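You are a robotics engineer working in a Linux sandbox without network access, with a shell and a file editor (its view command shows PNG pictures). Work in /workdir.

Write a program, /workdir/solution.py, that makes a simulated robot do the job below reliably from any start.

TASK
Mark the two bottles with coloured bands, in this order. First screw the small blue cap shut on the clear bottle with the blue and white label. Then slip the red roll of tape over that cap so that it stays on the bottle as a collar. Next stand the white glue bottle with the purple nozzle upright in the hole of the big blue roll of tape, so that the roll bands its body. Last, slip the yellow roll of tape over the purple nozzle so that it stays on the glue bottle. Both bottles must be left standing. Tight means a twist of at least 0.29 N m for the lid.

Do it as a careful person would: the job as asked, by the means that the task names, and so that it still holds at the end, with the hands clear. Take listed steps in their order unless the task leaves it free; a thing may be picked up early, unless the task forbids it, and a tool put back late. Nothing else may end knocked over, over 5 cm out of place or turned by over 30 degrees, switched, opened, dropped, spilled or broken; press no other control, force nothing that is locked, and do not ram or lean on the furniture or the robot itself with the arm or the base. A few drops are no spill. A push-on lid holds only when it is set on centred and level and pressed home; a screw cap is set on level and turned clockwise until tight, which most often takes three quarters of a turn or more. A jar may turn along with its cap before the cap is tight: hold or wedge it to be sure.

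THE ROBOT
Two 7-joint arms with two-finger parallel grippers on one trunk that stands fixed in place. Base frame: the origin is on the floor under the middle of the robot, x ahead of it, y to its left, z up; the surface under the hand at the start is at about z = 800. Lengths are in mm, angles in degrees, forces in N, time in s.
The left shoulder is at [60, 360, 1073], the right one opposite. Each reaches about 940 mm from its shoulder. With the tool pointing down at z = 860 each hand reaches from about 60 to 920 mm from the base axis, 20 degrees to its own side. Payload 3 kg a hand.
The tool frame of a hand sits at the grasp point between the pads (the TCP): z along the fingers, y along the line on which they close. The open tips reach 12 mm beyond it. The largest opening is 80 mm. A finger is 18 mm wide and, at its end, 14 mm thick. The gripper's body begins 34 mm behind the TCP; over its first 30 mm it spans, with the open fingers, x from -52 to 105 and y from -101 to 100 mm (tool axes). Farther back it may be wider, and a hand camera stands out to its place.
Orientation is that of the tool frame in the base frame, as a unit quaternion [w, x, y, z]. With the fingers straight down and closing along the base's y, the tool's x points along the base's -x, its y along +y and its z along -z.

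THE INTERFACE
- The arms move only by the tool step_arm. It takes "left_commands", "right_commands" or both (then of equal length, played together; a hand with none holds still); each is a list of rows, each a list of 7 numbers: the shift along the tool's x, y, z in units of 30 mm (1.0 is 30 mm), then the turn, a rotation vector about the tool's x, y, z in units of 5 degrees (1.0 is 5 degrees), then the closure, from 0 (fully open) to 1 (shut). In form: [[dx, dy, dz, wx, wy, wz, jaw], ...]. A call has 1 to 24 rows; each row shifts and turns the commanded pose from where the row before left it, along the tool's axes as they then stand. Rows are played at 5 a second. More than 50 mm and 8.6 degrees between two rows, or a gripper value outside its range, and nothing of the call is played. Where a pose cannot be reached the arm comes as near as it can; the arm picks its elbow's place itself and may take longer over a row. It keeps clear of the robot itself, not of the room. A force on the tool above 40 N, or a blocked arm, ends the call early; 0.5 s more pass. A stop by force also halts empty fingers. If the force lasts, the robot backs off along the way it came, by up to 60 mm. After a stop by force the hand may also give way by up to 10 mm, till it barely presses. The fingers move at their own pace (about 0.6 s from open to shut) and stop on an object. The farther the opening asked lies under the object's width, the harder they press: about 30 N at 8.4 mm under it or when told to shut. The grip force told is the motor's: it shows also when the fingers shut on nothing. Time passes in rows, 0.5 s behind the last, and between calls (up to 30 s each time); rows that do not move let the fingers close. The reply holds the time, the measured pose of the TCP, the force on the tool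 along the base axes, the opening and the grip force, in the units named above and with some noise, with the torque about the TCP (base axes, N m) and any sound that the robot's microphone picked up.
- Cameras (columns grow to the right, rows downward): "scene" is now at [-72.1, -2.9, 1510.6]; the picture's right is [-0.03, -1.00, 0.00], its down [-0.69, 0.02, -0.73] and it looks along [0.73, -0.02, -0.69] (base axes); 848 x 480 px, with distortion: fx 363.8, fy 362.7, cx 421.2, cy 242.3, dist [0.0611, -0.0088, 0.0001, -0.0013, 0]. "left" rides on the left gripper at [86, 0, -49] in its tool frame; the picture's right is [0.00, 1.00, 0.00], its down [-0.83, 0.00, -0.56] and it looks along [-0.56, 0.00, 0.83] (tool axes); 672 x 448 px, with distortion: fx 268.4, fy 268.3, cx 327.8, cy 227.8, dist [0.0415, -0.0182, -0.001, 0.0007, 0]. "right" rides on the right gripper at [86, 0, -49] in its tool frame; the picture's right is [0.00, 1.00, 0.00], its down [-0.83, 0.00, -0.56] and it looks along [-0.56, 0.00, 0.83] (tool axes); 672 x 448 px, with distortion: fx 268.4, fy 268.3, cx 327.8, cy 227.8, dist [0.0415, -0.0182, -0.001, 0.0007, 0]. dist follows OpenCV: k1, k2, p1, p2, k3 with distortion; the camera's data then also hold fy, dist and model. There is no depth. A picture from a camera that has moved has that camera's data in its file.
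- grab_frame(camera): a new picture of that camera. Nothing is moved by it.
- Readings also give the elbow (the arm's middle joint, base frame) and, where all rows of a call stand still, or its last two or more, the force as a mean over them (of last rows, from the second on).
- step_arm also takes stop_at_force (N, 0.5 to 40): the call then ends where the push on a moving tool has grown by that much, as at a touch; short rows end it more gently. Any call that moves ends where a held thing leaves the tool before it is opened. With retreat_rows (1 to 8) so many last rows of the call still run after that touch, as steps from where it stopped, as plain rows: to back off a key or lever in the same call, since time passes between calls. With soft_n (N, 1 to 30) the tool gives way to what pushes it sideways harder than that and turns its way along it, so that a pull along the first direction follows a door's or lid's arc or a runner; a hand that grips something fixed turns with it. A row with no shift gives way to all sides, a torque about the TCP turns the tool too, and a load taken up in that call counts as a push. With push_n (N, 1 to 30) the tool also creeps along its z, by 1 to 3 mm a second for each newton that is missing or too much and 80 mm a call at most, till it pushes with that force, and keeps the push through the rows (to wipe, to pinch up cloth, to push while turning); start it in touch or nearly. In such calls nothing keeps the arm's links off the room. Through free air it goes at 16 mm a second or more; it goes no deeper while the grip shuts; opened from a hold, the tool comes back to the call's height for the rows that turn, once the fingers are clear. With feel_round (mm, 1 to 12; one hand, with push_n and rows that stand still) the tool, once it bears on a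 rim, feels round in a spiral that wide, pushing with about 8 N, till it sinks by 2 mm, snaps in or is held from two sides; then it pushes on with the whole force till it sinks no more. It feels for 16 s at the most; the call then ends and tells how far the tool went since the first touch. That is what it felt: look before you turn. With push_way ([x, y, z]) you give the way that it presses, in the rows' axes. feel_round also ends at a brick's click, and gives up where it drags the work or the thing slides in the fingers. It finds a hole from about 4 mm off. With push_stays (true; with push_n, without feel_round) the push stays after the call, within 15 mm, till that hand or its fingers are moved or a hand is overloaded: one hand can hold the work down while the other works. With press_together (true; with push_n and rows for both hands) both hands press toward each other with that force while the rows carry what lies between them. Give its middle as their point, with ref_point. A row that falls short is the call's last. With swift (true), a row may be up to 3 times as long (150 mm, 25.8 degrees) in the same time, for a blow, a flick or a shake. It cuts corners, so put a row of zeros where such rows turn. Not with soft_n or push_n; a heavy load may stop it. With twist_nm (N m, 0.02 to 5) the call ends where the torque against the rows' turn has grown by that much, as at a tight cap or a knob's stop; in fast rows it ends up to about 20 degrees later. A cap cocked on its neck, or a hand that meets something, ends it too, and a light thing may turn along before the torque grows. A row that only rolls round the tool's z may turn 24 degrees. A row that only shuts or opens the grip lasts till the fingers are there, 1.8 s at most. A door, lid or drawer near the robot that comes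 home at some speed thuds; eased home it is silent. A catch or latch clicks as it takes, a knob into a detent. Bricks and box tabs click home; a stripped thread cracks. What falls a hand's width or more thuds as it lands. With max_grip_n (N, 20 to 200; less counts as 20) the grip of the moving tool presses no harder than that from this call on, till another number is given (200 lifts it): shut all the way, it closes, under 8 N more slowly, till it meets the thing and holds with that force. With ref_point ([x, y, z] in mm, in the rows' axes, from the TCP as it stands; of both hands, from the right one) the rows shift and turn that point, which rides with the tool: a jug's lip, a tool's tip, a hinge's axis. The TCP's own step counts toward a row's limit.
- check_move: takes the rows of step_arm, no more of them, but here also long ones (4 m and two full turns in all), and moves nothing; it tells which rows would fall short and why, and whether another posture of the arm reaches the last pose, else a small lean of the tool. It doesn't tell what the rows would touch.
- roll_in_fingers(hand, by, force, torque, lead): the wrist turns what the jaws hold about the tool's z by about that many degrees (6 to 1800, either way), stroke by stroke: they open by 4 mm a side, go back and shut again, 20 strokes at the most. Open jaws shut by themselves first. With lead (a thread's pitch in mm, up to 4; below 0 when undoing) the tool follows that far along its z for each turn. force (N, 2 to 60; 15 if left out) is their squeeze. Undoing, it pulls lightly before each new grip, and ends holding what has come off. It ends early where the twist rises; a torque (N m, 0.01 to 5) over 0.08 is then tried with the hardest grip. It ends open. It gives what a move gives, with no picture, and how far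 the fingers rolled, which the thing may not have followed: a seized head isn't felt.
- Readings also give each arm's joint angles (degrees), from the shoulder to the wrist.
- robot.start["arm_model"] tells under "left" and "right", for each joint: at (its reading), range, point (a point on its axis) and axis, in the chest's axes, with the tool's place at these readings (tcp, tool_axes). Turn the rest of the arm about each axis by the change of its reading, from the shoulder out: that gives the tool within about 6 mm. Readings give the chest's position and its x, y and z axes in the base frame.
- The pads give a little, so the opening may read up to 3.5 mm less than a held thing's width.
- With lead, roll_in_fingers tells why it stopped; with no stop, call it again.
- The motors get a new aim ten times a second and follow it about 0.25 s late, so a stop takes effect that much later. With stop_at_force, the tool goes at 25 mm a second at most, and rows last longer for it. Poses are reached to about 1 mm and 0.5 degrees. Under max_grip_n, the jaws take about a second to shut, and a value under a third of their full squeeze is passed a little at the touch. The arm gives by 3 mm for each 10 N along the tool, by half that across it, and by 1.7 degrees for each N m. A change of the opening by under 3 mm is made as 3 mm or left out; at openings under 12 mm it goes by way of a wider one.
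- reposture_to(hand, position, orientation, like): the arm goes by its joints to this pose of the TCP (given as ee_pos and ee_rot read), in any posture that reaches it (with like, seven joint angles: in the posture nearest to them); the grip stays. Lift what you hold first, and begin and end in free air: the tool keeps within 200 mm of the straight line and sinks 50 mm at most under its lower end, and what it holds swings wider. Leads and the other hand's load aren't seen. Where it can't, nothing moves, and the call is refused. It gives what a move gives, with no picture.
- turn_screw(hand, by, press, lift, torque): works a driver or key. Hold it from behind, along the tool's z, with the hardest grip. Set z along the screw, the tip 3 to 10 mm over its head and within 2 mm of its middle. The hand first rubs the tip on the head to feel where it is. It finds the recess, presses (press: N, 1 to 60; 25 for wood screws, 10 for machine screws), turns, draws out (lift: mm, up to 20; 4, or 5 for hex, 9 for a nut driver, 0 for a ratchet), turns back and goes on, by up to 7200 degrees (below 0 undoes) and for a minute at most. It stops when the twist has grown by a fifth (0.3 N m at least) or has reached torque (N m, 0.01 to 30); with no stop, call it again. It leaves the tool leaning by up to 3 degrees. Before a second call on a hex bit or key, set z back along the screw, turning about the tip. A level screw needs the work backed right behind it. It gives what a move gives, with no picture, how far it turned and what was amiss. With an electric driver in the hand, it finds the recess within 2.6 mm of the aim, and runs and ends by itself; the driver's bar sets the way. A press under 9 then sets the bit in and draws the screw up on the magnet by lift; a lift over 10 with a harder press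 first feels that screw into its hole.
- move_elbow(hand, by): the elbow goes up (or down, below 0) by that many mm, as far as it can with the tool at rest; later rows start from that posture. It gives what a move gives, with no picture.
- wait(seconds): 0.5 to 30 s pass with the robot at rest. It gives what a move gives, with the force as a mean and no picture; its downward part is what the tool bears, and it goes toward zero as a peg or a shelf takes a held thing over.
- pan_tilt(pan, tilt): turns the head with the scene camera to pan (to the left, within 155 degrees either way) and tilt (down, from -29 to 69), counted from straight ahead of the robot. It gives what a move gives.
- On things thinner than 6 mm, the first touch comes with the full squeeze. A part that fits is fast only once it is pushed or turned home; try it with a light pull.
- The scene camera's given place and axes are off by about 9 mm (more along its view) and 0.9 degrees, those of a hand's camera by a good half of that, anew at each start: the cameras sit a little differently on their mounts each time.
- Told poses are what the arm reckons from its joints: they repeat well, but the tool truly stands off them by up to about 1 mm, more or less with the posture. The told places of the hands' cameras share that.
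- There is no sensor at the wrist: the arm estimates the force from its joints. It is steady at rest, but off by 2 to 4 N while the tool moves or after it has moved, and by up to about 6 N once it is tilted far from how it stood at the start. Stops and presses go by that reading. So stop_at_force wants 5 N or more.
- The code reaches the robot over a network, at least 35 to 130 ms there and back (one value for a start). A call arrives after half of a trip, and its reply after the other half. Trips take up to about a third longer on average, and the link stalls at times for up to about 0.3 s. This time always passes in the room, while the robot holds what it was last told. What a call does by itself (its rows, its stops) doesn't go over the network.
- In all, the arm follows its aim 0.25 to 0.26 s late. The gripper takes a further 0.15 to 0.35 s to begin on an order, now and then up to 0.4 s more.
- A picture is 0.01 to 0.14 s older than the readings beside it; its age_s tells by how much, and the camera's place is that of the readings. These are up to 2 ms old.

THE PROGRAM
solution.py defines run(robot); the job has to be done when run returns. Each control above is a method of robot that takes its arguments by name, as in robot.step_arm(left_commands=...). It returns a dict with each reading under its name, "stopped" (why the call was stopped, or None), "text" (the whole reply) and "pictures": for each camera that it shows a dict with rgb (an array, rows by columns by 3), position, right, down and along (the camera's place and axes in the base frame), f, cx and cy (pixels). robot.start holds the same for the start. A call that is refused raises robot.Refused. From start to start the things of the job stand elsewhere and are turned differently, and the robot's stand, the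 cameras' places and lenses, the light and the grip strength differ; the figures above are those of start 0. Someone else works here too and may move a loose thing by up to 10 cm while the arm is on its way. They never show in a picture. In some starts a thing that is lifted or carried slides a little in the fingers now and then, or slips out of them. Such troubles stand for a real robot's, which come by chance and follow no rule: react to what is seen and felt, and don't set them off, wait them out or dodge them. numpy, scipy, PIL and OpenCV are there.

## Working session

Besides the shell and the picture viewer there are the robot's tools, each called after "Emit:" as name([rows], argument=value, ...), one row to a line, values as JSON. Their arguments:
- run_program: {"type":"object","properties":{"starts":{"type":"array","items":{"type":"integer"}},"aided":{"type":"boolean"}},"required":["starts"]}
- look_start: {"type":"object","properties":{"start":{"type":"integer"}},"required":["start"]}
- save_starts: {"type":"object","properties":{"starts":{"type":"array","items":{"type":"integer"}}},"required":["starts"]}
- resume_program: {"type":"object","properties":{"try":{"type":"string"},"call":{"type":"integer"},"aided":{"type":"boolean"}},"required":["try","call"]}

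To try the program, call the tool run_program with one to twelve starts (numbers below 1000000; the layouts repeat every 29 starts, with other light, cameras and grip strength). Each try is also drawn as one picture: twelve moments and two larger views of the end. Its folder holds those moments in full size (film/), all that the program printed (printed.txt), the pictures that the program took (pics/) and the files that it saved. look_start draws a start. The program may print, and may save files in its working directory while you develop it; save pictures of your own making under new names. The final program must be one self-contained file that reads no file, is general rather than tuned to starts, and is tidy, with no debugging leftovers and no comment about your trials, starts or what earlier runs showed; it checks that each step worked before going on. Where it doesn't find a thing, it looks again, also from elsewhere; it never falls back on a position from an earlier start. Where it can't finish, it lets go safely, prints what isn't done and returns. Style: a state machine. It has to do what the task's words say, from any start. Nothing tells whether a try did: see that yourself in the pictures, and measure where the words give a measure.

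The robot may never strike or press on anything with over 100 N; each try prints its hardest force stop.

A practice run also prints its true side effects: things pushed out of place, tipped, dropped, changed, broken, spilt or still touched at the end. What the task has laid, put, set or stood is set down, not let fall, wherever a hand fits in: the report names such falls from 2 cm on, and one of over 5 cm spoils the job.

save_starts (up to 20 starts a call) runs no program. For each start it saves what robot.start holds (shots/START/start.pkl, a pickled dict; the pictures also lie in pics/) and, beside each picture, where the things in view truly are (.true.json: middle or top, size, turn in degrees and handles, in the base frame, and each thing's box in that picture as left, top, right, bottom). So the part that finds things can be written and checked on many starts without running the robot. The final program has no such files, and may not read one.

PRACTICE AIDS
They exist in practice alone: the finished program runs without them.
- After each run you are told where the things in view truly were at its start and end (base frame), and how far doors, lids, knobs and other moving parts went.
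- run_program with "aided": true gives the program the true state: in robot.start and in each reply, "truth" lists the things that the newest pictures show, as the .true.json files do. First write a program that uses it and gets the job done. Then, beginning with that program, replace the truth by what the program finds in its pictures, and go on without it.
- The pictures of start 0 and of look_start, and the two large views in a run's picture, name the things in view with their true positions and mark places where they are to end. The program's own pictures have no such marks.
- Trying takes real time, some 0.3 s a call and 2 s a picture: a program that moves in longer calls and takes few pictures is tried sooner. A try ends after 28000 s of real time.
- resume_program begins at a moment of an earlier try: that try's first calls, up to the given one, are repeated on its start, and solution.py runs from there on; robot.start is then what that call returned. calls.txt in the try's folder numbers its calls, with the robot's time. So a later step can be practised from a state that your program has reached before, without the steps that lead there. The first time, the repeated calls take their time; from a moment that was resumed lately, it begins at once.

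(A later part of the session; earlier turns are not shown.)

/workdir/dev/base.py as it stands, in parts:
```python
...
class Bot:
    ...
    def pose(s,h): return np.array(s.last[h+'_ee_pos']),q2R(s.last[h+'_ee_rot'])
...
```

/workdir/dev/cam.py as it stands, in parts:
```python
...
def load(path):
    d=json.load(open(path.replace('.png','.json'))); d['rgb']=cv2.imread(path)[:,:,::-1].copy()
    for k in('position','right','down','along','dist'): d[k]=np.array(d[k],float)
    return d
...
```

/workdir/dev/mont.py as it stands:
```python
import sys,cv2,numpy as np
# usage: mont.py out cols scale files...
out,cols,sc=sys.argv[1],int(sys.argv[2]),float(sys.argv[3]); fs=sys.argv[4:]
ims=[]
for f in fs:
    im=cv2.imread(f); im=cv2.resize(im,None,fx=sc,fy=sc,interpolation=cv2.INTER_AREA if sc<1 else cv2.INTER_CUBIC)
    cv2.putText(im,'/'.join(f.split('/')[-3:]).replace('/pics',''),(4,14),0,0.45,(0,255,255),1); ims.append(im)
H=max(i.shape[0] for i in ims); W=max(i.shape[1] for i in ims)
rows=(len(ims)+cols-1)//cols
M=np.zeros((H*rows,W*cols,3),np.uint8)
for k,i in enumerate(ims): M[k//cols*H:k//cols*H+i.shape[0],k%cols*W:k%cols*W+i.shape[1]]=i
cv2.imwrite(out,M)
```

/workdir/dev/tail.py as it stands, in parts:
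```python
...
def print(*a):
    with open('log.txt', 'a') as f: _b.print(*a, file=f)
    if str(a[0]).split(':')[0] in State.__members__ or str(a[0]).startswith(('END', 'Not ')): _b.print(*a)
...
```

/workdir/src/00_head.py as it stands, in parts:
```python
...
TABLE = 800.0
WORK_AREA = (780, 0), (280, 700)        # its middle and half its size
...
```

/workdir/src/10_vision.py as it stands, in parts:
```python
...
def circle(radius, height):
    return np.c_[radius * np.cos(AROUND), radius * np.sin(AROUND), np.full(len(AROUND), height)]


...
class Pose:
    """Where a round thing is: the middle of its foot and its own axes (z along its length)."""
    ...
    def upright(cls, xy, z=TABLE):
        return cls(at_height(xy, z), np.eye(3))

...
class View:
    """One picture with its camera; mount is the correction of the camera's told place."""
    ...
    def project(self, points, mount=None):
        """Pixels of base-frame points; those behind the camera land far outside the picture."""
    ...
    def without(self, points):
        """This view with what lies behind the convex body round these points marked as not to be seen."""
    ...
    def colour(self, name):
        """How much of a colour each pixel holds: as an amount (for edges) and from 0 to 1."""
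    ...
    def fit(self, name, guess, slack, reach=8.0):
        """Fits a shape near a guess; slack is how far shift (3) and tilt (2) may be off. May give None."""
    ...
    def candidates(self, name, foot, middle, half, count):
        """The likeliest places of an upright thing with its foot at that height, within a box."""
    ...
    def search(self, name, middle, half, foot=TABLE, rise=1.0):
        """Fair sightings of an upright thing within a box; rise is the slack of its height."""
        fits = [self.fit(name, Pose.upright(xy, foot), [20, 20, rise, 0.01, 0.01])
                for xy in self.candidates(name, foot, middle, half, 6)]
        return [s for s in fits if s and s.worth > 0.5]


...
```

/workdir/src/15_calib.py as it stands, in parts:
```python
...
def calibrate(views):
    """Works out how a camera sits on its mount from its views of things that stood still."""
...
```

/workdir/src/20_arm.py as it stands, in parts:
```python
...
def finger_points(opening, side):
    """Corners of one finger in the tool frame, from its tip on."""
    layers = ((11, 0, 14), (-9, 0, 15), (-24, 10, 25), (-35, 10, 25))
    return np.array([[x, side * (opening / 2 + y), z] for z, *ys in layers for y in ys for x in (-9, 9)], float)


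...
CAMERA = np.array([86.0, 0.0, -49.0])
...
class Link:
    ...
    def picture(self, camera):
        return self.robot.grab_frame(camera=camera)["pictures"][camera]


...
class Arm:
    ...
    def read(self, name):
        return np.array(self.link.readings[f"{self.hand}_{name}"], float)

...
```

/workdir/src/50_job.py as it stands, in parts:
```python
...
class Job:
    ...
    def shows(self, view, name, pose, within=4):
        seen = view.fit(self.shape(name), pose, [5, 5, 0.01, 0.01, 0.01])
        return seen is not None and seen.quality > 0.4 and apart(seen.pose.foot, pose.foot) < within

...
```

```bash
cd /workdir && cat src/30_bench.py src/40_plan.py; cat dev/tail.py; cat dev/show.py dev/sum.py
```

```text
# ---------------------------------------------------------------------------------- planning

@dataclass(frozen=True)
class Thing:
    label: str
    solids: tuple           # stacked cylinders (radius, bottom, top) that cover it
    width: float            # between the pads
    grip: float             # the height of the TCP over its foot
    mark: float             # the height of what the camera aims at

    @property
    def radius(self):
        return self.solids[0][0]

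    @property
    def height(self):
        return self.solids[-1][2]

    @property
    def opening(self):
        return min(self.width + 26, 80)

    @property
    def points(self):
        return np.vstack([circle(r, z)[::5] for r, *ends in self.solids for z in np.linspace(*ends, 3)])


THINGS = {
    "cap": Thing("blue cap", ((14, 0, 16),), 28, 16, 16),
    "bottle": Thing("clear bottle", ((28, 0, 108), (22, 108, 120), (14.5, 120, 153)), 28, 151, 135),
    "red": Thing("red roll", ((31, 0, 19),), 62, 16, 19),
    "yellow": Thing("yellow roll", ((31, 0, 19),), 62, 16, 19),
    "big": Thing("big blue roll", ((56, 0, 25),), 18, 22, 25),
    "glue": Thing("glue bottle", ((34, 0, 105), (24, 105, 120), (15, 120, 152), (6, 152, 175)), 30, 147, 150),
}
CLEAR = TABLE + 235         # a TCP at this height is above all things
CLUTTER_TOP = TABLE + 60
LEANS = (0, -15, 15, -30, 30, -45, 45)


class Bench:
    """Where the things are, and where the bench is bare."""
    CELL = 5.0
    CORNER = np.array([400.0, -800.0])

    def __init__(self):
        self.poses = {}
        self.other_arm = None
        self.edge = 0.0
        self.free = np.full((160, 320), 99.0, np.float32)

    def chart(self, views):
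        """Works out, for each spot, how far the nearest clutter or edge is."""
        cells = np.indices(self.free.shape).transpose(1, 2, 0) * self.CELL + self.CORNER
        points = np.dstack([cells, np.full(self.free.shape, TABLE)])
        shown, bare = np.zeros(self.free.shape), np.zeros(self.free.shape)
        for view in views:
            for name in self.poses:
                view = view.without(self.poses[name].points(THINGS[name].points * 1.1))
            uv = view.project(points)
            rgb = sample(view.rgb, uv)
            rays = view.picture["position"] - points
            steep = (rays[..., 2] / np.linalg.norm(rays, axis=2)) ** 4
            shown += steep * view.shows(uv)
            bare += steep * view.shows(uv) * (rgb.min(2) > 0.42) * (rgb.min(2) > 0.8 * rgb.max(2))
        taken = cv2.morphologyEx(np.uint8(bare < 0.4 * shown), cv2.MORPH_OPEN, np.ones((2, 2), np.uint8))
        self.free = cv2.distanceTransform(1 - taken, cv2.DIST_L2, 5) * self.CELL
        self.edge = self.CORNER[0] + self.CELL * np.median(np.argmax(self.free > 15, axis=0))

    def bare(self, points):
        """The width of the bare bench round points."""
        return sample(self.free, ((points[..., :2] - self.CORNER) / self.CELL)[..., ::-1])

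    def clutter_gap(self, cover):
        """How far balls stay from the clutter; what lies before the bench's edge is no clutter."""
        gap = np.maximum(self.bare(cover), cover[..., 2] - CLUTTER_TOP) - cover[..., 3]
        return np.where(cover[..., 0] > self.edge + 30, gap, 99)

    def gap(self, cover, names):
        """How far balls stay from the things named."""
        gap = np.full(cover.shape[:-1], 99.0)
        for name in names:
            pose = self.poses[name]
            own = (cover[..., :3] - pose.foot) @ pose.axes
            level = np.hypot(own[..., 0], own[..., 1])
            for radius, bottom, top in THINGS[name].solids:
                out, over = level - radius, np.maximum(bottom - own[..., 2], own[..., 2] - top)
                apart_by = np.hypot(np.maximum(out, 0), np.maximum(over, 0)) + np.minimum(np.maximum(out, over), 0)
                gap = np.minimum(gap, apart_by - cover[..., 3])
        return gap

    def supposing(self, other_arm=None, **poses):
        """The bench as it would be with things elsewhere, or with the other arm over it."""
        bench = copy(self)
        bench.poses, bench.other_arm = {**self.poses, **poses}, other_arm
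        return bench

    def spots(self, name, around, within):
        """Free spots for a thing on the bare bench, the nearest to a point first."""
        ticks = np.arange(-within, within + 1, 20.0)
        shifts = [(x, y, 0) for x in ticks for y in ticks if np.hypot(x, y) <= within]
        points, radius = at_height(around, TABLE) + shifts, THINGS[name].radius
        gap = self.gap(balls(points + 10 * UP, radius), set(self.poses) - {name})
        roomy = (self.bare(points) > radius + 18) & (gap > 30)
        return sorted(points[roomy], key=lambda point: apart(point, around))

    def rate(self, arm, stances, opening, near=(), load=None, margin=5):
        """A rating for each stance, -inf where it can't be taken; the hand may come close to the things in near."""
        ratings = np.full(len(stances), -np.inf)
        q, room = arm.model.inverse(stances)
        reached = np.flatnonzero(room > margin - 5)
        if not len(reached):
            return ratings
        cover = arm.model.body(q[reached], opening)
        near = set(near) - {load and load.name}
        others = set(self.poses) - near - {load and load.name}
        gap, clutter = self.gap(cover, others).min(1), self.clutter_gap(cover).min(1)
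        if load:
            own = load.pose.points(THINGS[load.name].points)
            held = np.array([balls(own @ stances[i].axes.T + stances[i].position, 0) for i in reached])
            gap = np.minimum(gap, self.gap(held, others).min(1))
            clutter = np.minimum(clutter, self.clutter_gap(held).min(1))
            clutter[held[..., 0].mean(1) < self.edge] = 0
        if self.other_arm is not None:
            other = self.other_arm
            spans = [(cdist(own[:, :3], other[:, :3]) - own[:, 3:] - other[:, 3]).min() for own in cover]
            gap = np.minimum(gap, np.array(spans) - 5)
        height = cover[..., 2] - cover[..., 3] - TABLE
        possible = (gap > margin) & (height[:, :FINGER_BALLS].min(1) > 0.5) & (height[:, FINGER_BALLS:].min(1) > 4) \
            & (self.gap(cover[:, FINGER_BALLS:], near).min(1) > margin - 4)
        rating = 1.5 * np.minimum(gap, 30) + 2 * np.clip(clutter, 0, 10) + 0.8 * np.minimum(room[reached], 15)
        ratings[reached[possible]] = rating[possible]
        return ratings

    def rate_yaws(self, arm, point, lean, opening, visit, near=(), load=None):
        """The stances at a point with their ratings; visit gives the stances that have to go with one."""
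        sites = [Stance(point, yaw, lean) for yaw in arm.yaws]
        ratings = self.rate(arm, [s for site in sites for s in visit(site)], opening, near, load)
        strain = np.abs(arm.yaws - bearing(arm.model.shoulder, point) + arm.side * 30)
        return sites, ratings.reshape(len(sites), -1).min(1) - 0.03 * strain

    def route(self, arm, goal, heights):
        """Stances that lead up, across and down to a goal, as low and as straight as is safe."""
        start = arm.stance
        middle = (start.position + goal.position) / 2
        aside = np.cross(UP, heading(bearing(start.position, goal.position)))
        inward = heading(bearing(middle, arm.model.shoulder))
        best, best_rating = None, -np.inf
        for height in heights:
            first, last = (s.at_height(max(height, s.position[2])) for s in (start, goal))
            for shift in (0 * aside, 70 * aside, -70 * aside, 140 * aside, -140 * aside, 100 * inward, 200 * inward):
                spot = at_height(middle + shift, max(first.position[2], last.position[2]))
                across = [replace(first, position=spot), replace(last, position=spot), last] if shift.any() else [last]
                rating = self.rate(arm, between(first, across, 25, 15), arm.opening, load=arm.load, margin=0).min()
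                rating = min(rating, 65) - 0.04 * np.linalg.norm(shift) - 0.15 * (height - heights[0])
                if rating > best_rating:
                    best, best_rating = [first, *across, goal], rating
                if best_rating >= 62:
                    return best
        if best is None:
            raise Setback(f"there is no free way for the {arm.hand} hand")
        return best


@dataclass(frozen=True)
class Step:
    """One thing to be put on a base or, as an errand, on a spot of the bench."""
    thing: str
    base: str = None
    seat: float = 0.0       # the height of the thing's foot over the bench when it is in place
    rim: float = 4.0        # the height at which its foot can first touch the base
    rise: float = 0.0       # how far over the base's mark the TCP is for aiming
    play: float = 4.0       # how far off the middle it still goes on
    aside: float = 0.0      # how far to the side it is held for aiming, where it would hide the base
    spot: tuple = None


STEPS = (Step("cap", "bottle", 138.5, 148, 75, 0.7), Step("red", "bottle", 121, 152, 85, 2.8),
         Step("glue", "big", 0, 28, 134, 2.0, 112), Step("yellow", "glue", 121, 175, 80, 3.0))


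@dataclass
class Load:
    """A held thing, in the tool frame: where it is, and where the camera saw it at that time."""
    name: str
    pose: Pose
    yaw: float              # of the hand when it took the thing
    seen: Pose = None

    @property
    def lean(self):
        """The lean of the hand that holds the thing upright."""
        x, _, z = self.pose.axes[:, 2]
        return float(np.degrees(np.arctan2(-x, -z)))


@dataclass(frozen=True)
class Tightening:
    """One hand holds the bottle; the other turns the cap in strokes of an arc, each from the same stance."""
    holder: Arm
    hold: Stance
    turner: Arm
    site: Stance
    arc: float


class Planner(Bench):
    """Chooses hands and stances for the steps of the job."""
    HOLD = 93               # the height at which the bottle's body is held from the side

    def __init__(self, arms):
        super().__init__()
        self.arms = arms

    def mark(self, name):
        return self.poses[name].points(UP * THINGS[name].mark)

    def grip_point(self, name):
        return self.poses[name].points(UP * THINGS[name].grip)

    def seat(self, step):
        return at_height(self.poses[step.base].foot if step.base else step.spot, TABLE + step.seat)

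    def best_views(self, arm, name, stances, like):
        """Up to three unlike stances from which the camera sees a thing, the one most like a given stance first."""
        cameras = np.array([s.position + s.axes @ CAMERA for s in stances])
        lines = np.linspace(cameras, self.mark(name), 12, axis=1)
        others = set(self.poses) - {name, arm.load and arm.load.name}
        blocked = self.gap(np.dstack([lines, np.full(lines.shape[:2], 12)]), others).min(1) < 0
        unlike = [np.hypot(s.yaw - like.yaw, s.lean - like.lean) + apart(s.position, arm.position) / 15 for s in stances]
        ratings = self.rate(arm, stances, 80, load=arm.load) - 30 * blocked - 0.7 * np.array(unlike)
        best = []
        while len(best) < 3 and ratings.max() > -np.inf:
            best.append(stances[np.argmax(ratings)])
            ratings[np.linalg.norm(cameras - cameras[np.argmax(ratings)], axis=1) < 70] = -np.inf
        return best

    def viewpoints(self, arm, name, like):
        """Stances above all things from which an empty hand sees one."""
        mark = self.mark(name)
        rise = max(CLEAR - mark[2], 100)
        stances = [Stance(mark, yaw, lean).sighting(mark, rise) for yaw in arm.yaws for lean in LEANS]
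        return self.best_views(arm, name, stances, like)

    def aiming_points(self, arm, step, site):
        """Stances from which a hand with a load sees its base."""
        stances = [replace(site, yaw=yaw).sighting(self.mark(step.base), step.rise).shifted(aside * heading(yaw + 90))
                   for yaw in arm.yaws for aside in {-step.aside, step.aside}]
        return self.best_views(arm, step.base, stances, site)

    def pick_stance(self, arm, name, lean):
        """The best stance with that lean for picking a thing up, and its rating."""
        def visit(site):
            return [site, site.shifted(30 * UP), site.at_height(CLEAR), site.sighting(self.mark(name), 75),
                    arm.gate(site)]

        sites, ratings = self.rate_yaws(arm, self.grip_point(name), lean, THINGS[name].opening, visit, [name])
        return sites[np.argmax(ratings)], ratings.max()

    def place_stance(self, arm, step, load):
        """The best stance for putting a held thing in place, and its rating; the bottle is to face as it did."""
        def carrying(seat):
            return seat.shifted(-seat.axes @ load.pose.foot)

        def visit(seat):
            site = carrying(seat)
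            aiming = [site.sighting(self.mark(step.base), step.rise)] if step.base and not step.aside else []
            return [site.shifted(4 * UP), site.shifted(45 * UP), site.at_height(CLEAR), *aiming]

        near = [step.base] if step.base else []
        seats, ratings = self.rate_yaws(arm, self.seat(step), load.lean, THINGS[step.thing].opening, visit, near, load)
        ratings -= (2 if step.thing == "bottle" else 0.02) * np.abs(arm.yaws - load.yaw)
        return carrying(seats[np.argmax(ratings)]), ratings.max()

    def transfer(self, step):
        """The arm and the stance for picking a thing up so that it can also be put in place, or None."""
        best, best_rating = None, -np.inf
        for arm, lean in itertools.product(self.arms, LEANS):
            site, rating = self.pick_stance(arm, step.thing, lean)
            if rating > -np.inf:
                pose = Pose(self.poses[step.thing].foot, turned(UP * site.yaw)).within(site.position, site.axes)
                rating += self.place_stance(arm, step, Load(step.thing, pose, site.yaw))[1] - 0.6 * abs(lean)
                if rating > best_rating:
                    best, best_rating = (arm, site), rating
        return best

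    def errand(self, name, helps):
        """A step that brings a thing to a spot between the arms where the test helps is passed, or None."""
        foot, tried = self.poses[name].foot, []
        spots = self.spots(name, (self.edge + 100, 0), 260)
        spots.sort(key=lambda s: max(apart(s, arm.model.shoulder) for arm in self.arms) + 0.3 * apart(s, foot))
        for spot in spots:
            if len(tried) < 40 and all(apart(spot, other) > 25 for other in tried + [foot]):
                tried.append(spot)
                step = Step(name, spot=tuple(spot))
                if helps(self.supposing(**{name: Pose.upright(spot)})) and self.transfer(step):
                    return step
        return None

    def way_back(self, name, home):
        """A step that brings a thing back to where it stood, or close by; or None."""
        steps = (Step(name, spot=tuple(spot)) for spot in [home, *self.spots(name, home, 20)])
        return next((step for step in steps if self.transfer(step)), None)

    def way_down(self, arm):
        """A step that sets the held thing down where it came from or on a free spot; or None."""
        name = arm.load.name
        spots = self.spots(name, self.poses[name].foot, 60)[:5] + self.spots(name, arm.position, 200)[::4]
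        steps = (Step(name, spot=tuple(spot)) for spot in spots)
        return next((step for step in steps if self.place_stance(arm, step, arm.load)[1] > 20), None)

    @staticmethod
    def way_in(hold):
        """The stances by which a hand comes down beside the bottle and closes in on its axis from the side."""
        before = hold.shifted(-70 * heading(hold.yaw) + 20 * UP)
        return [before.at_height(CLEAR + 45), before, hold.shifted(-5 * heading(hold.yaw))]

    def best_stroke(self, arm):
        """The rating, the first stance and the arc of the best clockwise stroke on the cap."""
        strokes = []
        for lean in (0, 15, 30):
            sites = [Stance(self.grip_point("bottle"), yaw, lean) for yaw in np.sort(arm.yaws)[::-1]]
            ratings = self.rate(arm, sites, 44, ["bottle"])
            for i, site in enumerate(sites):
                lowest = np.minimum.accumulate(ratings[i:i + 7])
                strokes += [(lowest[n] + 6 * n - 0.4 * lean, site, 15 * n) for n in range(3, len(lowest))]
        return max(strokes, key=lambda stroke: stroke[0])

    def tightening(self):
        """The best way for the two hands to turn the cap tight, or None."""
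        best, best_rating = None, 100
        for holder, turner in (self.arms, self.arms[::-1]):
            holds, ratings = self.rate_yaws(holder, self.poses["bottle"].points(UP * self.HOLD), 75, 80,
                                            lambda s: [*self.way_in(s), holder.gate(s)], ["bottle"])
            for i in np.argsort(-ratings)[:min(3, np.isfinite(ratings).sum())]:
                body = holder.model.body(holder.model.inverse(self.way_in(holds[i])[-1:])[0], 56)[0]
                rating, site, arc = self.supposing(body).best_stroke(turner)
                if rating + ratings[i] > best_rating:
                    best, best_rating = Tightening(holder, holds[i], turner, site, arc), rating + ratings[i]
        return best


# ======== DEBUG TAIL (development only) ========
np.set_printoptions(precision=1, suppress=True, linewidth=190)
import builtins as _b, traceback as _tb
def print(*a):
    with open('log.txt', 'a') as f: _b.print(*a, file=f)
    if str(a[0]).split(':')[0] in State.__members__ or str(a[0]).startswith(('END', 'Not ')): _b.print(*a)
_T = {}; _N = [0]; _JOB = [None]; _LOG = []
def _name(t):
    n = t['name']
    if n == 'insulating tape':
        c = np.array(t['centre'])
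        if c[0] > 985: return None
        if 'red' in _T and 'yellow' in _T:
            return min(('red', 'yellow'), key=lambda k: np.linalg.norm(_T[k]['centre'] - c) - (400 if _JOB[0] and any(a.load and a.load.name == k and np.linalg.norm(a.position - c) < 40 for a in _JOB[0].arms) else 0))
        return 'red' if c[1] > 0 else 'yellow'
    return {'alcohol bottle': 'bottle', 'glue bottle': 'glue', 'masking tape': 'big', 'lid': 'cap'}.get(n)
def _truth(r):
    for t in r.get('truth') or []:
        n = _name(t)
        if not n or 'centre' not in t: continue
        t = dict(t, centre=np.array(t['centre'], float))
        held = [a for a in (_JOB[0].arms if _JOB[0] else []) if a.load and a.load.name == n]
        if held:
            a = held[0]; b = a.load.pose.carried(a.position, a.axes).points(UP * THINGS[n].height / 2)
            d = t['centre'] - b
            if _LOG[-1:] == [] or _LOG[-1][0] is not a.load or np.linalg.norm(_LOG[-1][1] - d) > 1.6 or abs(_LOG[-1][2] - t['tilt']) > 1.5:
                print(f"      #{_N[0]} HELD {n} true-believed {d} tilt {t['tilt']} w {a.opening}"); _LOG.append((a.load, d, t['tilt']))
        elif n in _T and (np.linalg.norm(_T[n]['centre'] - t['centre']) > 2.5 or abs(_T[n]['tilt'] - t['tilt']) > 2):
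            print(f"      #{_N[0]} TRUE {n} {_T[n]['centre']} -> {t['centre']} tilt {t['tilt']}")
        _T[n] = t
_call = Link.call
def _c(self, control, **k):
    _N[0] += 1
    r = _call(self, control, **k); _truth(r)
    if r.get('stopped'):
        h = 'left' if 'left hand' in r['stopped'] else 'right'
        print(f"      #{_N[0]} stop at {r[h + '_ee_pos']} {'' if 'as much as was asked' in r['stopped'] else str(r['stopped'])[:130]}")
    i = r['text'].find('sound')
    if i >= 0: print(f"      #{_N[0]} {r['text'][i:i+70]!r}")
    return r
Link.call = _c
def _p(self, camera):
    _N[0] += 1
    r = self.robot.grab_frame(camera=camera); _truth(r)
    return r['pictures'][camera]
Link.picture = _p
def _wrap(cls, name, after):
    f = getattr(cls, name)
    def g(self, *a, **k):
        r = f(self, *a, **k); after(self, r, *a, **k); return r
    setattr(cls, name, g)
def _before(cls, name):
    f = getattr(cls, name)
    def g(self, *a, **k):
        print(f"#{_N[0]} t={self.link.readings['time_s']:.0f} {name.upper()}"); return f(self, *a, **k)
    setattr(cls, name, g)
def _err(job, n): return (job.bench.poses[n].foot[:2] - _T[n]['centre'][:2]) if n in _T else job.bench.poses[n].foot
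def _st(s): return f"({s.position} yaw {s.yaw:.0f} lean {s.lean:.0f})"
for _s in State:
    if hasattr(Job, _s.name.lower()): _before(Job, _s.name.lower())
_wrap(Job, 'survey', lambda j, r: print('   ', {n: str(_err(j, n)) for n in j.bench.poses}, [a.mount for a in j.arms]))
_wrap(Job, 'find', lambda j, r, v, n: print(f"    #{_N[0]} find {n} " + ('none' if r is None else f"off {apart(r.pose.foot, j.bench.poses[n].foot):.1f} worth {r.worth:.2f} err {r.pose.foot[:2] - (_T[n]['centre'][:2] if n in _T else 0)}")))
_wrap(Job, 'shows', lambda j, r, v, n, *a: r or print(f"    #{_N[0]} does not show {n}"))
_wrap(Job, 'check_load', lambda j, r, a, v, b: r or print(f"    #{_N[0]} SLID, lean now {a.load.lean:.1f}"))
_ts = Job.take_stock
def _take_stock(j, found):
    print('    found', {n: (len(g), round(support(g), 2)) for n, g in found.items()}); _ts(j, found); print('    placed', j.placed)
    if j.link.robot.start['time_s'] > 1 and 'red' in j.placed: j.tight = True
Job.take_stock = _take_stock
_wrap(Planner, 'transfer', lambda j, r, s: j is _JOB[0].bench and print('    plan', s.thing, s.spot and np.array(s.spot), r and (r[0].hand, _st(r[1]))))
_wrap(Planner, 'tightening', lambda j, r: j is _JOB[0].bench and print('    plan', r and (r.holder.hand, _st(r.hold), _st(r.site), r.arc)))
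def _hp(j, r, arm, view, name, guess):
    if r is None: print('    held: none'); return
    a, b = (p.carried(arm.position, arm.axes) for p in (r, guess)); g = UP * THINGS[name].grip
    print(f"    #{_N[0]} held {name} seen-guess {(a.points(g) - b.points(g)) @ turned(UP * arm.stance.yaw)} tilt {a.tilt:.1f} grip {arm.read('grip_force')} w {arm.opening}")
_wrap(Job, 'held_pose', _hp)
_wrap(Job, 'stroke', lambda j, r, s: print(f"    #{_N[0]} stroke {s.yaw - j.tightening.turner.stance.yaw:.0f} twist {r:.3f} rel {(_T['cap']['yaw'] - _T['bottle']['yaw']) % 360 if 'cap' in _T and 'bottle' in _T else 0}"))
_wrap(Job, 'start_thread', lambda j, r, a: print('    threaded to', _st(a.stance)))
def run(robot):
    job = _JOB[0] = Job(robot); _truth(robot.start)
    job.run()
    print('END', job.setbacks, job.link.readings['time_s'], _N[0], job.placed, job.tight)
import sys,subprocess; sys.path.insert(0,'/workdir/dev')
from cam import picfile
# usage: show.py cols scale run:call,call ...
fs=[picfile(a.split(':')[0],int(c)) for a in sys.argv[3:] for c in a.split(':')[1].split(',')]
subprocess.run(['python3','/workdir/dev/mont.py','/workdir/v/a.png',sys.argv[1],sys.argv[2],*fs])
import sys,glob,re
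for d in sorted(glob.glob(f'/workdir/runs/{sys.argv[1]}_start*'),key=lambda d:int(d.split('start')[1])):
    L=open(d+'/log.txt').read().splitlines(); print('==',d.split('/')[-1])
    last=''
    for i,l in enumerate(L):
        if re.match(r'(SURVEY|FETCH|PLACE|VERIFY|HOLD|TURN|RECOVER|GIVE_UP|RIGHT):',l):
            h=[x for x in L[max(0,i-3):i] if 'HELD' in x or ' stop at' in x]
            print('  ',l[:75].replace('did not arrive: stopped in','').replace('hand','h'),'|',' '.join(re.sub(r' +',' ',x.split('stopped')[0]) for x in h)[:130])
        elif 'SLID' in l: print('  ',re.sub(r' +',' ',L[i-1])[:80],l.strip())
        elif 'HELD' in l and 'left the tool' not in L[min(i+1,len(L)-1)]:
            v=[float(x) for x in re.search(r'\[(.*?)\]',l).group(1).split()]
            if abs(v[2])>1.8 and 'bottle' not in l or max(map(abs,v))>3.5 or int(re.search(r'tilt (\d+)',l).group(1))>2: print('  ',re.sub(r' +',' ',l))
        elif re.search(r'find \w+ off (\d\d+)',l): print('  ',l.strip()[:70])
        elif 'sound' in l: print('  ',l.strip()[:90])
    print('   hops',sum(' stop at' in l and 'stopped' not in l for l in L),'twists',[l.split()[4] for l in L if ' stroke ' in l][-1:],L[-1])
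```

```bash
cd /workdir && ls runs | tail -14; head -60 runs/018_start14/log.txt
```

```text
017_start8
017_start9
018_start0
018_start10
018_start11
018_start12
018_start13
018_start14
018_start15
018_start16
018_start17
018_start18
018_start6
018_start8
#0 t=0 SURVEY
    found {'cap': (8, 5.89), 'neck': (1, 1.0), 'red': (6, 5.73), 'yellow': (6, 4.15), 'glue': (8, 5.86), 'big': (10, 7.95)}
    placed set()
    {'bottle': '[163.7 232.3]', 'glue': '[ 0.3 -0.2]', 'big': '[ 1.3 -0.8]', 'cap': '[1.  0.2]', 'red': '[ 1.1 -0.3]', 'yellow': '[ 1.  -0.4]'} [array([ 0.7, -1. , -0.1, -0.1, -0.1,  0.1]), array([-3.3, -0.5, -5.7, -0.1, -0. ,  0.2])]
#27 t=46 FETCH
    plan cap None ('left', '([721.  250.2 816. ] yaw -90 lean -45)')
    #32 find cap off 1.0 worth 0.90 err [ 1.8 -0.5]
    #34 find cap off 1.0 worth 0.99 err [1.4 0.4]
      #35 TRUE bottle [810. 172. 874.] -> [811. 273. 827.] tilt 90
      #37 stop at [723.3, 249.5, 839.7] 
FETCH: the left hand did not arrive: stopped in row 2 (left hand): the force on the tool changed by as much as was asked; the commanded pose now lies on the row's line, as far along as the tool got
#37 t=77 RECOVER
      #39 TRUE bottle [809. 273. 827.] -> [812. 273. 828.] tilt 90
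#40 t=85 SURVEY
    found {'cap': (8, 5.38), 'neck': (1, 1.0), 'red': (6, 5.92), 'yellow': (6, 4.4), 'glue': (8, 6.05), 'big': (11, 9.14)}
    placed set()
    {'bottle': '[160.6 130.5]', 'glue': '[ 0.3 -0.2]', 'big': '[ 1.3 -0.7]', 'cap': '[1.1 0.1]', 'red': '[ 1.1 -0.2]', 'yellow': '[ 1.  -0.7]'} [array([ 0.7, -1. , -0.1, -0.1, -0.1,  0.1]), array([-3.3, -0.5, -5.7, -0.1, -0. ,  0.2])]
#66 t=123 FETCH
    plan cap None ('left', '([721.1 250.1 816. ] yaw -90 lean -45)')
    #71 find cap off 0.4 worth 0.93 err [ 1.4 -0.2]
    #73 find cap off 0.8 worth 0.99 err [1.7 0.5]
      #76 stop at [724.3, 250.7, 840.7] 
FETCH: the left hand did not arrive: stopped in row 2 (left hand): the force on the tool changed by as much as was asked; the commanded pose now lies on the row's line, as far along as the tool got
#76 t=148 RECOVER
#79 t=156 SURVEY
    found {'cap': (8, 6.15), 'neck': (1, 1.0), 'red': (6, 5.63), 'yellow': (6, 4.44), 'glue': (8, 6.26), 'big': (10, 8.79)}
    placed set()
    {'bottle': '[164.6 132.5]', 'glue': '[ 0.4 -0.4]', 'big': '[ 1.4 -0.9]', 'cap': '[1.  0.2]', 'red': '[ 1.3 -0.2]', 'yellow': '[ 1.  -0.6]'} [array([ 0.7, -1. , -0.1, -0.1, -0.1,  0.1]), array([-3.3, -0.5, -5.7, -0.1, -0. ,  0.2])]
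#105 t=194 FETCH
    plan cap None ('left', '([721.  250.2 816. ] yaw -90 lean -45)')
    #110 find cap off 0.7 worth 1.00 err [ 1.7 -0.1]
    #112 find cap off 0.7 worth 1.00 err [1.7 0.6]
      #115 stop at [725.0, 250.8, 839.7] 
FETCH: the left hand did not arrive: stopped in row 2 (left hand): the force on the tool changed by as much as was asked; the commanded pose now lies on the row's line, as far along as the tool got
#115 t=216 RECOVER
#118 t=224 SURVEY
    found {'cap': (8, 5.8), 'neck': (1, 1.0), 'red': (6, 5.76), 'yellow': (6, 4.44), 'glue': (8, 6.2), 'big': (10, 8.92)}
    placed set()
    {'bottle': '[165.2 131.5]', 'glue': '[ 0.2 -0.3]', 'big': '[ 1.4 -0.9]', 'cap': '[0.8 0.2]', 'red': '[ 1.2 -0.3]', 'yellow': '[ 0.9 -0.6]'} [array([ 0.7, -1. , -0.1, -0.1, -0.1,  0.1]), array([-3.3, -0.5, -5.7, -0.1, -0. ,  0.2])]
#144 t=262 FETCH
    plan cap None ('left', '([720.8 250.2 816. ] yaw -90 lean -45)')
    #149 find cap off 1.1 worth 0.90 err [ 1.9 -0.2]
    #151 find cap off 1.1 worth 0.97 err [1.6 0.8]
      #154 stop at [724.7, 250.7, 839.8] 
FETCH: the left hand did not arrive: stopped in row 2 (left hand): the force on the tool changed by as much as was asked; the commanded pose now lies on the row's line, as far along as the tool got
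#154 t=287 RECOVER
#157 t=295 SURVEY
    found {'cap': (8, 5.52), 'neck': (1, 1.0), 'red': (6, 5.95), 'yellow': (6, 4.37), 'glue': (8, 6.55), 'big': (10, 8.69)}
    placed set()
    {'bottle': '[165.2 131. ]', 'glue': '[ 0.4 -0.2]', 'big': '[ 1.3 -0.9]', 'cap': '[1.2 0.3]', 'red': '[ 1.3 -0.2]', 'yellow': '[ 1.  -0.5]'} [array([ 0.7, -1. , -0.1, -0.1, -0.1,  0.1]), array([-3.3, -0.5, -5.7, -0.1, -0. ,  0.2])]
#183 t=333 FETCH
    plan cap None ('left', '([721.2 250.3 816. ] yaw -90 lean -45)')
    #188 find cap off 0.8 worth 0.90 err [ 1.6 -0.4]
    #190 find cap off 0.7 worth 0.96 err [1.6 0.2]
      #193 stop at [724.5, 250.3, 840.2] 
FETCH: the left hand did not arrive: stopped in row 3 (left hand): the force on the tool changed by as much as was asked; the commanded pose now lies on the row's line, as far along as the tool got
#193 t=358 RECOVER
#196 t=366 SURVEY
    found {'cap': (8, 5.3), 'neck': (1, 1.0), 'red': (6, 5.86), 'yellow': (6, 4.55), 'glue': (8, 6.27), 'big': (10, 8.85)}
    placed set()
```

```bash
cd /workdir && head -30 runs/018_start14/calls.txt | cut -c1-100; python3 dev/show.py 3 0.8 018_start14:2,4,6,8,10,12,16,18,20,22,24,26; cat dev/cam.py dev/lib.py
```

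```text
1 2.5 s reposture_to
2 4.3 s step_arm
3 4.4 s grab_frame
4 7.0 s step_arm
5 7.0 s grab_frame
6 10.1 s step_arm
7 10.2 s grab_frame
8 13.4 s step_arm
9 13.5 s grab_frame
10 16.1 s step_arm
11 16.2 s grab_frame
12 18.6 s step_arm
13 18.7 s grab_frame
14 25.9 s step_arm
15 29.0 s reposture_to
16 31.1 s step_arm
17 31.2 s grab_frame
18 33.8 s step_arm
19 33.9 s grab_frame
20 36.9 s step_arm
21 37.0 s grab_frame
22 41.0 s step_arm
23 41.0 s grab_frame
24 43.6 s step_arm
25 43.8 s grab_frame
26 46.1 s step_arm
27 46.2 s grab_frame
28 63.0 s step_arm
29 66.2 s reposture_to
30 68.7 s reposture_to
import numpy as np, cv2, json
def load(path):
    d=json.load(open(path.replace('.png','.json'))); d['rgb']=cv2.imread(path)[:,:,::-1].copy()
    for k in('position','right','down','along','dist'): d[k]=np.array(d[k],float)
    return d
def proj(d,P):
    P=np.atleast_2d(P)-d['position']; x=P@d['right'];y=P@d['down'];z=P@d['along']
    x=x/z;y=y/z;k1,k2,p1,p2,k3=d['dist'];r=x*x+y*y;g=1+k1*r+k2*r*r+k3*r**3
    return np.c_[d['f']*(x*g+2*p1*x*y+p2*(r+2*x*x))+d['cx'],d['fy']*(y*g+p1*(r+2*y*y)+2*p2*x*y)+d['cy']]
def rect(d,o,u,v,ur,vr,s):
    U,V=np.meshgrid(np.arange(*ur,1/s),np.arange(*vr,1/s))
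    P=np.array(o,float)+U.reshape(-1,1)*np.array(u)+V.reshape(-1,1)*np.array(v)
    uv=proj(d,P).astype(np.float32).reshape(*U.shape,2)
    return cv2.remap(d['rgb'],uv[...,0],uv[...,1],cv2.INTER_CUBIC)
def grid(im,ur,vr,s,st=10):
    im=im.copy()
    for u in range(int(np.ceil(ur[0]/st)*st),ur[1],st):
        im[::3,int((u-ur[0])*s)]=(0,255,0); cv2.putText(im,str(u),(int((u-ur[0])*s)+2,12),0,.4,(255,255,0))
    for v in range(int(np.ceil(vr[0]/st)*st),vr[1],st):
        im[int((v-vr[0])*s),::3]=(0,255,0); cv2.putText(im,str(v),(0,int((v-vr[0])*s)-2),0,.4,(255,255,0))
    return im
import glob as _g, os as _o
def picfile(run, call):
    d=_g.glob(f'/workdir/runs/{run}*')[0]
    calls=[int(l.split()[0]) for l in open(d+'/calls.txt') if 'grab_frame' in l]
    fs=sorted([f for f in _g.glob(d+'/pics/*.png') if not _o.path.basename(f).startswith('000')],key=lambda f:int(_o.path.basename(f).split('_')[0]))
    calls=calls[len(calls)-len(fs):]
    return fs[calls.index(call)]
import sys,glob,json,time,pickle; sys.path.insert(0,'dev')
exec(''.join(open(f).read() for f in sorted(glob.glob('src/*.py'))))
from cam import load
np.set_printoptions(precision=1,suppress=True,linewidth=190)
def tname(t):
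    n=t['name']
    if n=='insulating tape': return 'red' if t['centre'][1]>0 else 'yellow'
    return {'alcohol bottle':'bottle','glue bottle':'glue','masking tape':'big','lid':'cap'}.get(n)
def layout(st):
    T={}
    for c in ('scene','left','right'):
        for t in json.load(open(f'shots/{st}/pics/000_{c}.true.json'))['things']:
            if tname(t): T[tname(t)]=np.array(t['centre'][:2])
    T.setdefault('cap',np.array([770,150.]))
    return T
class Fake:
    def __init__(s,st): s.start=pickle.load(open(f'shots/{st}/start.pkl','rb'))
def draw(v,ss,sc=1):
    im=cv2.resize(v.picture['rgb'][:,:,::-1],None,fx=sc,fy=sc,interpolation=cv2.INTER_CUBIC)
    for s in ss:
        own,n,_=v.outline(SHAPES[s.name],s.pose)
        for p in v.project(s.pose.points(own)): cv2.circle(im,tuple(np.round((p+.5)*sc-.5).astype(int)),0,(0,0,255),-1)
        for p in s.found: cv2.circle(im,tuple(np.round((p+.5)*sc-.5).astype(int)),0,(0,255,0),-1)
        if len(s.found): cv2.putText(im,f'{s.name} {s.quality:.2f}',tuple((s.found.min(0)*sc).astype(int)),0,.4,(0,255,255))
    return imTraceback (most recent call last):
  File "/workdir/dev/show.py", line 4, in <module>
    fs=[picfile(a.split(':')[0],int(c)) for a in sys.argv[3:] for c in a.split(':')[1].split(',')]
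        ~~~~~~~^^^^^^^^^^^^^^^^^^^^^^^^
  File "/workdir/dev/cam.py", line 28, in picfile
    return fs[calls.index(call)]
              ~~~~~~~~~~~^^^^^^
ValueError: 2 is not in list
```

```bash
cd /workdir && python3 dev/show.py 3 0.75 018_start14:3,5,7,9,11,13,17,19,21,23,25,27; ls runs/018_start14/pics | head -8;  ls runs/018_start14/pics | wc -l; grep -c grab_frame runs/018_start14/calls.txt
```

```text
000_left.json
000_left.png
000_right.json
000_right.png
000_scene.json
000_scene.png
003_left.json
003_left.png
336
165
```

View /workdir/v/a.png

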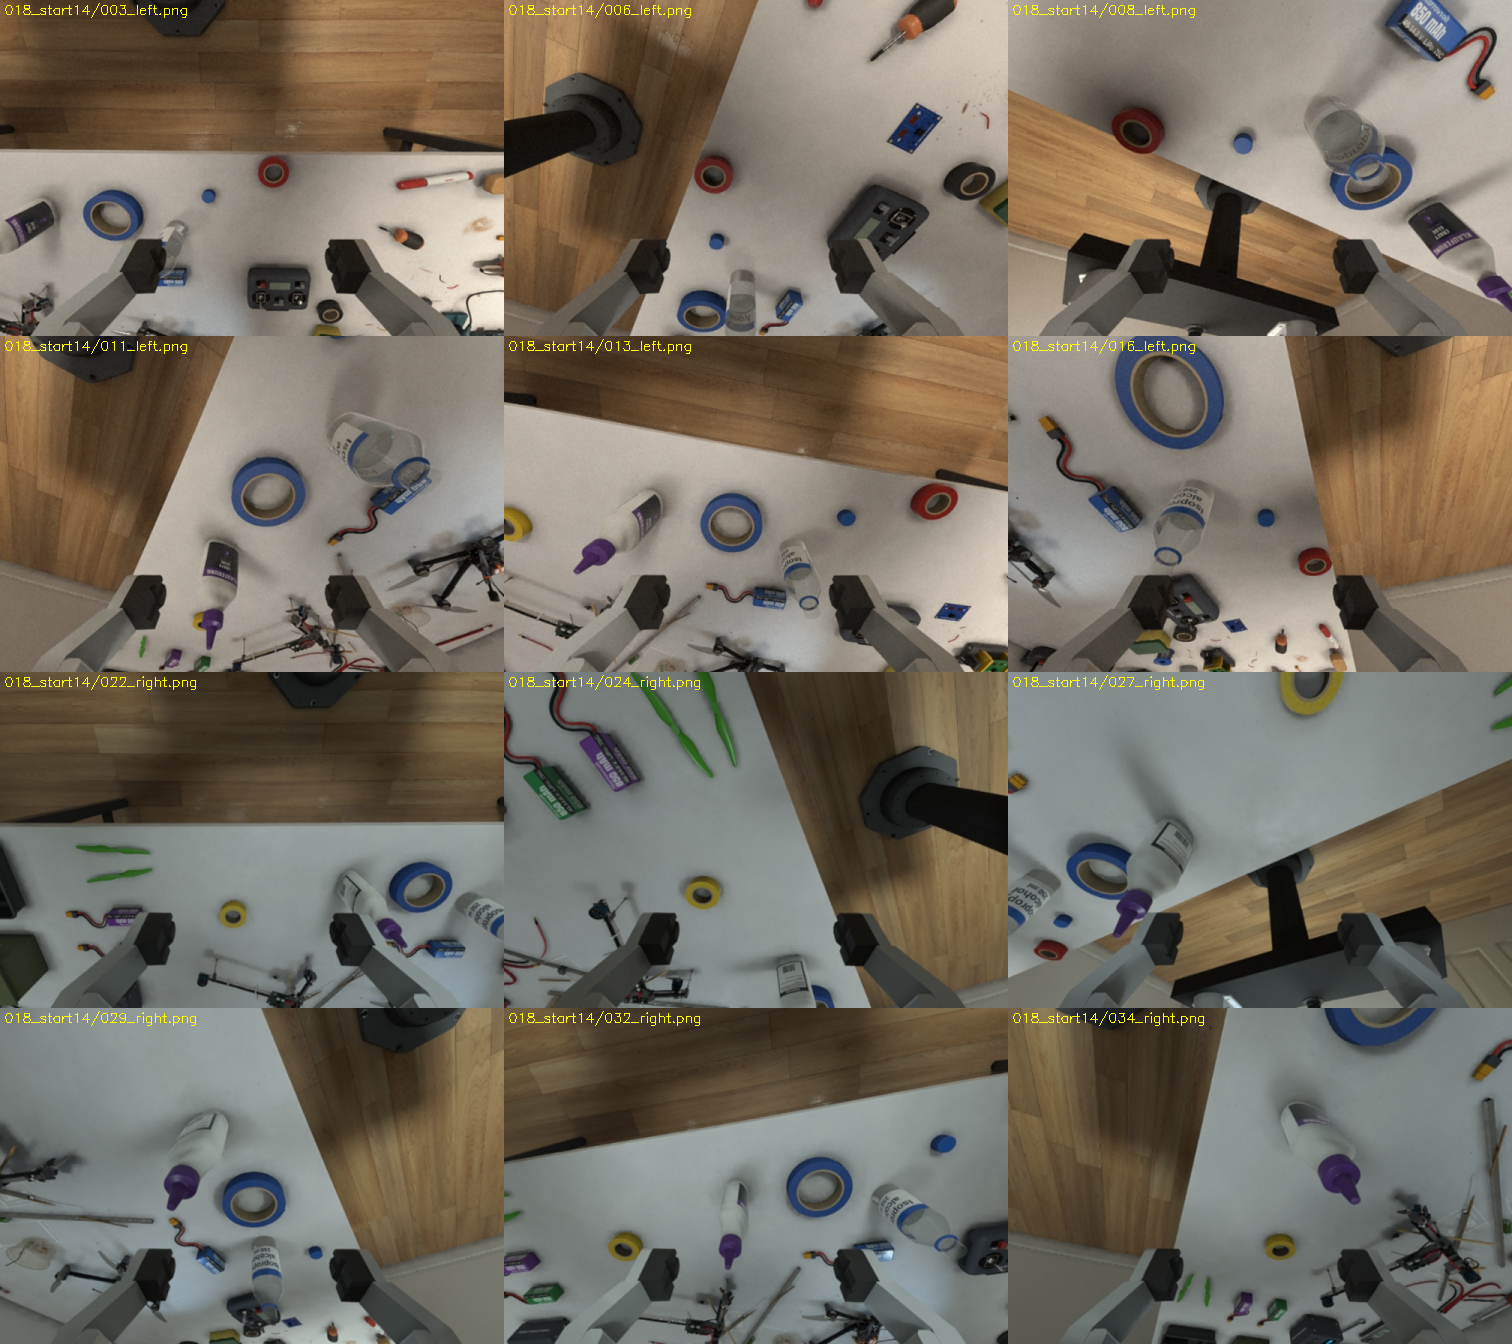

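```bash
cd /workdir && cat > dev/t5.py <<'EOF'
exec(open('dev/lib.py').read())
from cam import picfile
def survey_views(run):
    d=glob.glob(f'runs/{run}')[0]
    fs=sorted(f for f in glob.glob(d+'/pics/*.png') if not f.split('/')[-1].startswith('000'))
    fs=sorted(fs,key=lambda f:int(f.split('/')[-1].split('_')[0]))[:12]
    views=[]
    for f in fs:
        p=load(f); v=View(p,np.zeros(6))
        cam=np.array([p['right'],p['down'],p['along']])
        tc=np.array([[0,1,0],[-0.83,0,-0.56],[-0.56,0,0.83]]); tc/=np.linalg.norm(tc,axis=1)[:,None]
        axes=cam.T@tc; pos=p['position']-axes@CAMERA
        for side in (-1,1):
            c=finger_points(80,side)@axes.T+pos; v=v.without(c[:8]).without(c[4:])
        views.append(v)
    calibrate(views[:6]); calibrate(views[6:])
    return views
if __name__=='__main__':
    views=survey_views(sys.argv[1]); b=np.array([float(x) for x in sys.argv[2:4]])
    for i,v in enumerate(views):
        s=v.fit('neck',Pose.upright(b),[20,20,.01,.01,.01])
        print(i,'true:',s and (s.pose.foot[:2]-b,round(s.quality,2),round(s.in_view,2)),'cands',np.array(v.candidates('neck',TABLE,*WORK_AREA,6)).round(0).tolist())
        print('    ',[(s.pose.foot[:2].round(0).tolist(),round(s.worth,2)) for s in v.search('neck',*WORK_AREA,rise=.01)])
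EOF
python3 dev/t5.py 018_start14 810 172; grep -h found runs/01[678]*/log.txt | awk '!s[$0]++' | grep -o "'neck': ([0-9]*, [0-9.]*)" | sort | uniq -c | sort -k3 | head -50
```

```text
0 true: None cands [[738.0, 147.0]]
     []
1 true: None cands [[811.0, 558.0]]
     [([811.0, 558.0], 0.52)]
2 true: (array([ 0.7, -2.7]), 0.69, 1.0) cands [[811.0, 170.0], [818.0, 147.0], [892.0, 223.0]]
     [([811.0, 169.0], 0.68)]
3 true: (array([ 3.7, -0.4]), 0.59, 1.0) cands [[814.0, 172.0], [767.0, 167.0], [803.0, 150.0], [822.0, 148.0], [877.0, -34.0]]
     [([814.0, 172.0], 0.61)]
4 true: (array([2.8, 0.6]), 0.45, 1.0) cands [[813.0, 173.0], [791.0, 372.0], [791.0, 387.0], [759.0, 146.0]]
     [([791.0, 375.0], 0.5), ([792.0, 384.0], 0.54)]
5 true: (array([3. , 0.9]), 0.44, 1.0) cands [[813.0, 173.0], [769.0, 137.0], [802.0, 334.0], [972.0, 403.0], [730.0, 27.0], [780.0, 331.0]]
     [([803.0, 332.0], 0.74), ([974.0, 404.0], 1.0)]
6 true: None cands []
     []
7 true: None cands []
     []
8 true: None cands [[787.0, -87.0]]
     []
9 true: (array([1.3, 1. ]), 0.52, 1.0) cands [[811.0, 173.0]]
     [([811.0, 173.0], 0.52)]
10 true: (array([2.7, 2.2]), 0.53, 1.0) cands [[813.0, 174.0]]
     [([813.0, 174.0], 0.53)]
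11 true: None cands [[859.0, -131.0], [873.0, -111.0], [759.0, -12.0]]
     []
      1 'neck': (1, 0.45)
     14 'neck': (1, 1.0)
      1 'neck': (2, 0.58)
      1 'neck': (2, 0.96)
      1 'neck': (3, 0.61)
      1 'neck': (3, 0.7)
      1 'neck': (3, 0.74)
      1 'neck': (3, 0.76)
      1 'neck': (3, 0.77)
      1 'neck': (3, 0.8)
      2 'neck': (3, 0.82)
      1 'neck': (3, 0.83)
      1 'neck': (3, 0.86)
      1 'neck': (3, 1.06)
      1 'neck': (5, 0.83)
      1 'neck': (5, 1.68)
      1 'neck': (5, 1.82)
      1 'neck': (5, 2.34)
      1 'neck': (5, 2.5)
      1 'neck': (5, 2.52)
      1 'neck': (5, 2.85)
      1 'neck': (5, 2.99)
      1 'neck': (5, 3.0)
      1 'neck': (6, 1.08)
      1 'neck': (6, 2.87)
      1 'neck': (6, 3.51)
      1 'neck': (6, 4.09)
      1 'neck': (7, 3.54)
      1 'neck': (7, 3.83)
      1 'neck': (7, 4.36)
```

```bash
cd /workdir && cat > dev/t6.py <<'EOF'
__name__='x'
exec(open('dev/t5.py').read())
views=survey_views(sys.argv[1]); b=np.array([float(x) for x in sys.argv[2:4]])
tiles=[]
for i,v in enumerate(views):
    c=v.project(np.array([[*b,TABLE+100]]))[0]
    if not v.shows(c[None],0)[0]: continue
    def crop(im):
        M=np.array([[3,0,180-3*c[0]+1],[0,3,180-3*c[1]+1]],float)
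        return cv2.warpAffine(im,M,(360,360),flags=cv2.INTER_CUBIC)
    a=crop(v.picture['rgb'][:,:,::-1].copy())
    sh=crop(cv2.cvtColor(np.uint8(v.colour('blue')[1]*255),cv2.COLOR_GRAY2BGR))
    for r,z in ((14.2,131),(28,87),(28,97)):
        for p in v.project(circle(r,z)+[*b,TABLE]): cv2.circle(sh,tuple(np.round((p-c)*3+181).astype(int)),0,(0,0,255),-1)
    tiles.append(np.vstack([a,sh]))
cv2.imwrite('v/a.png',np.hstack(tiles[:5]))
EOF
python3 dev/t6.py 018_start14 811.5 172.5
```

```text
(no output)
```

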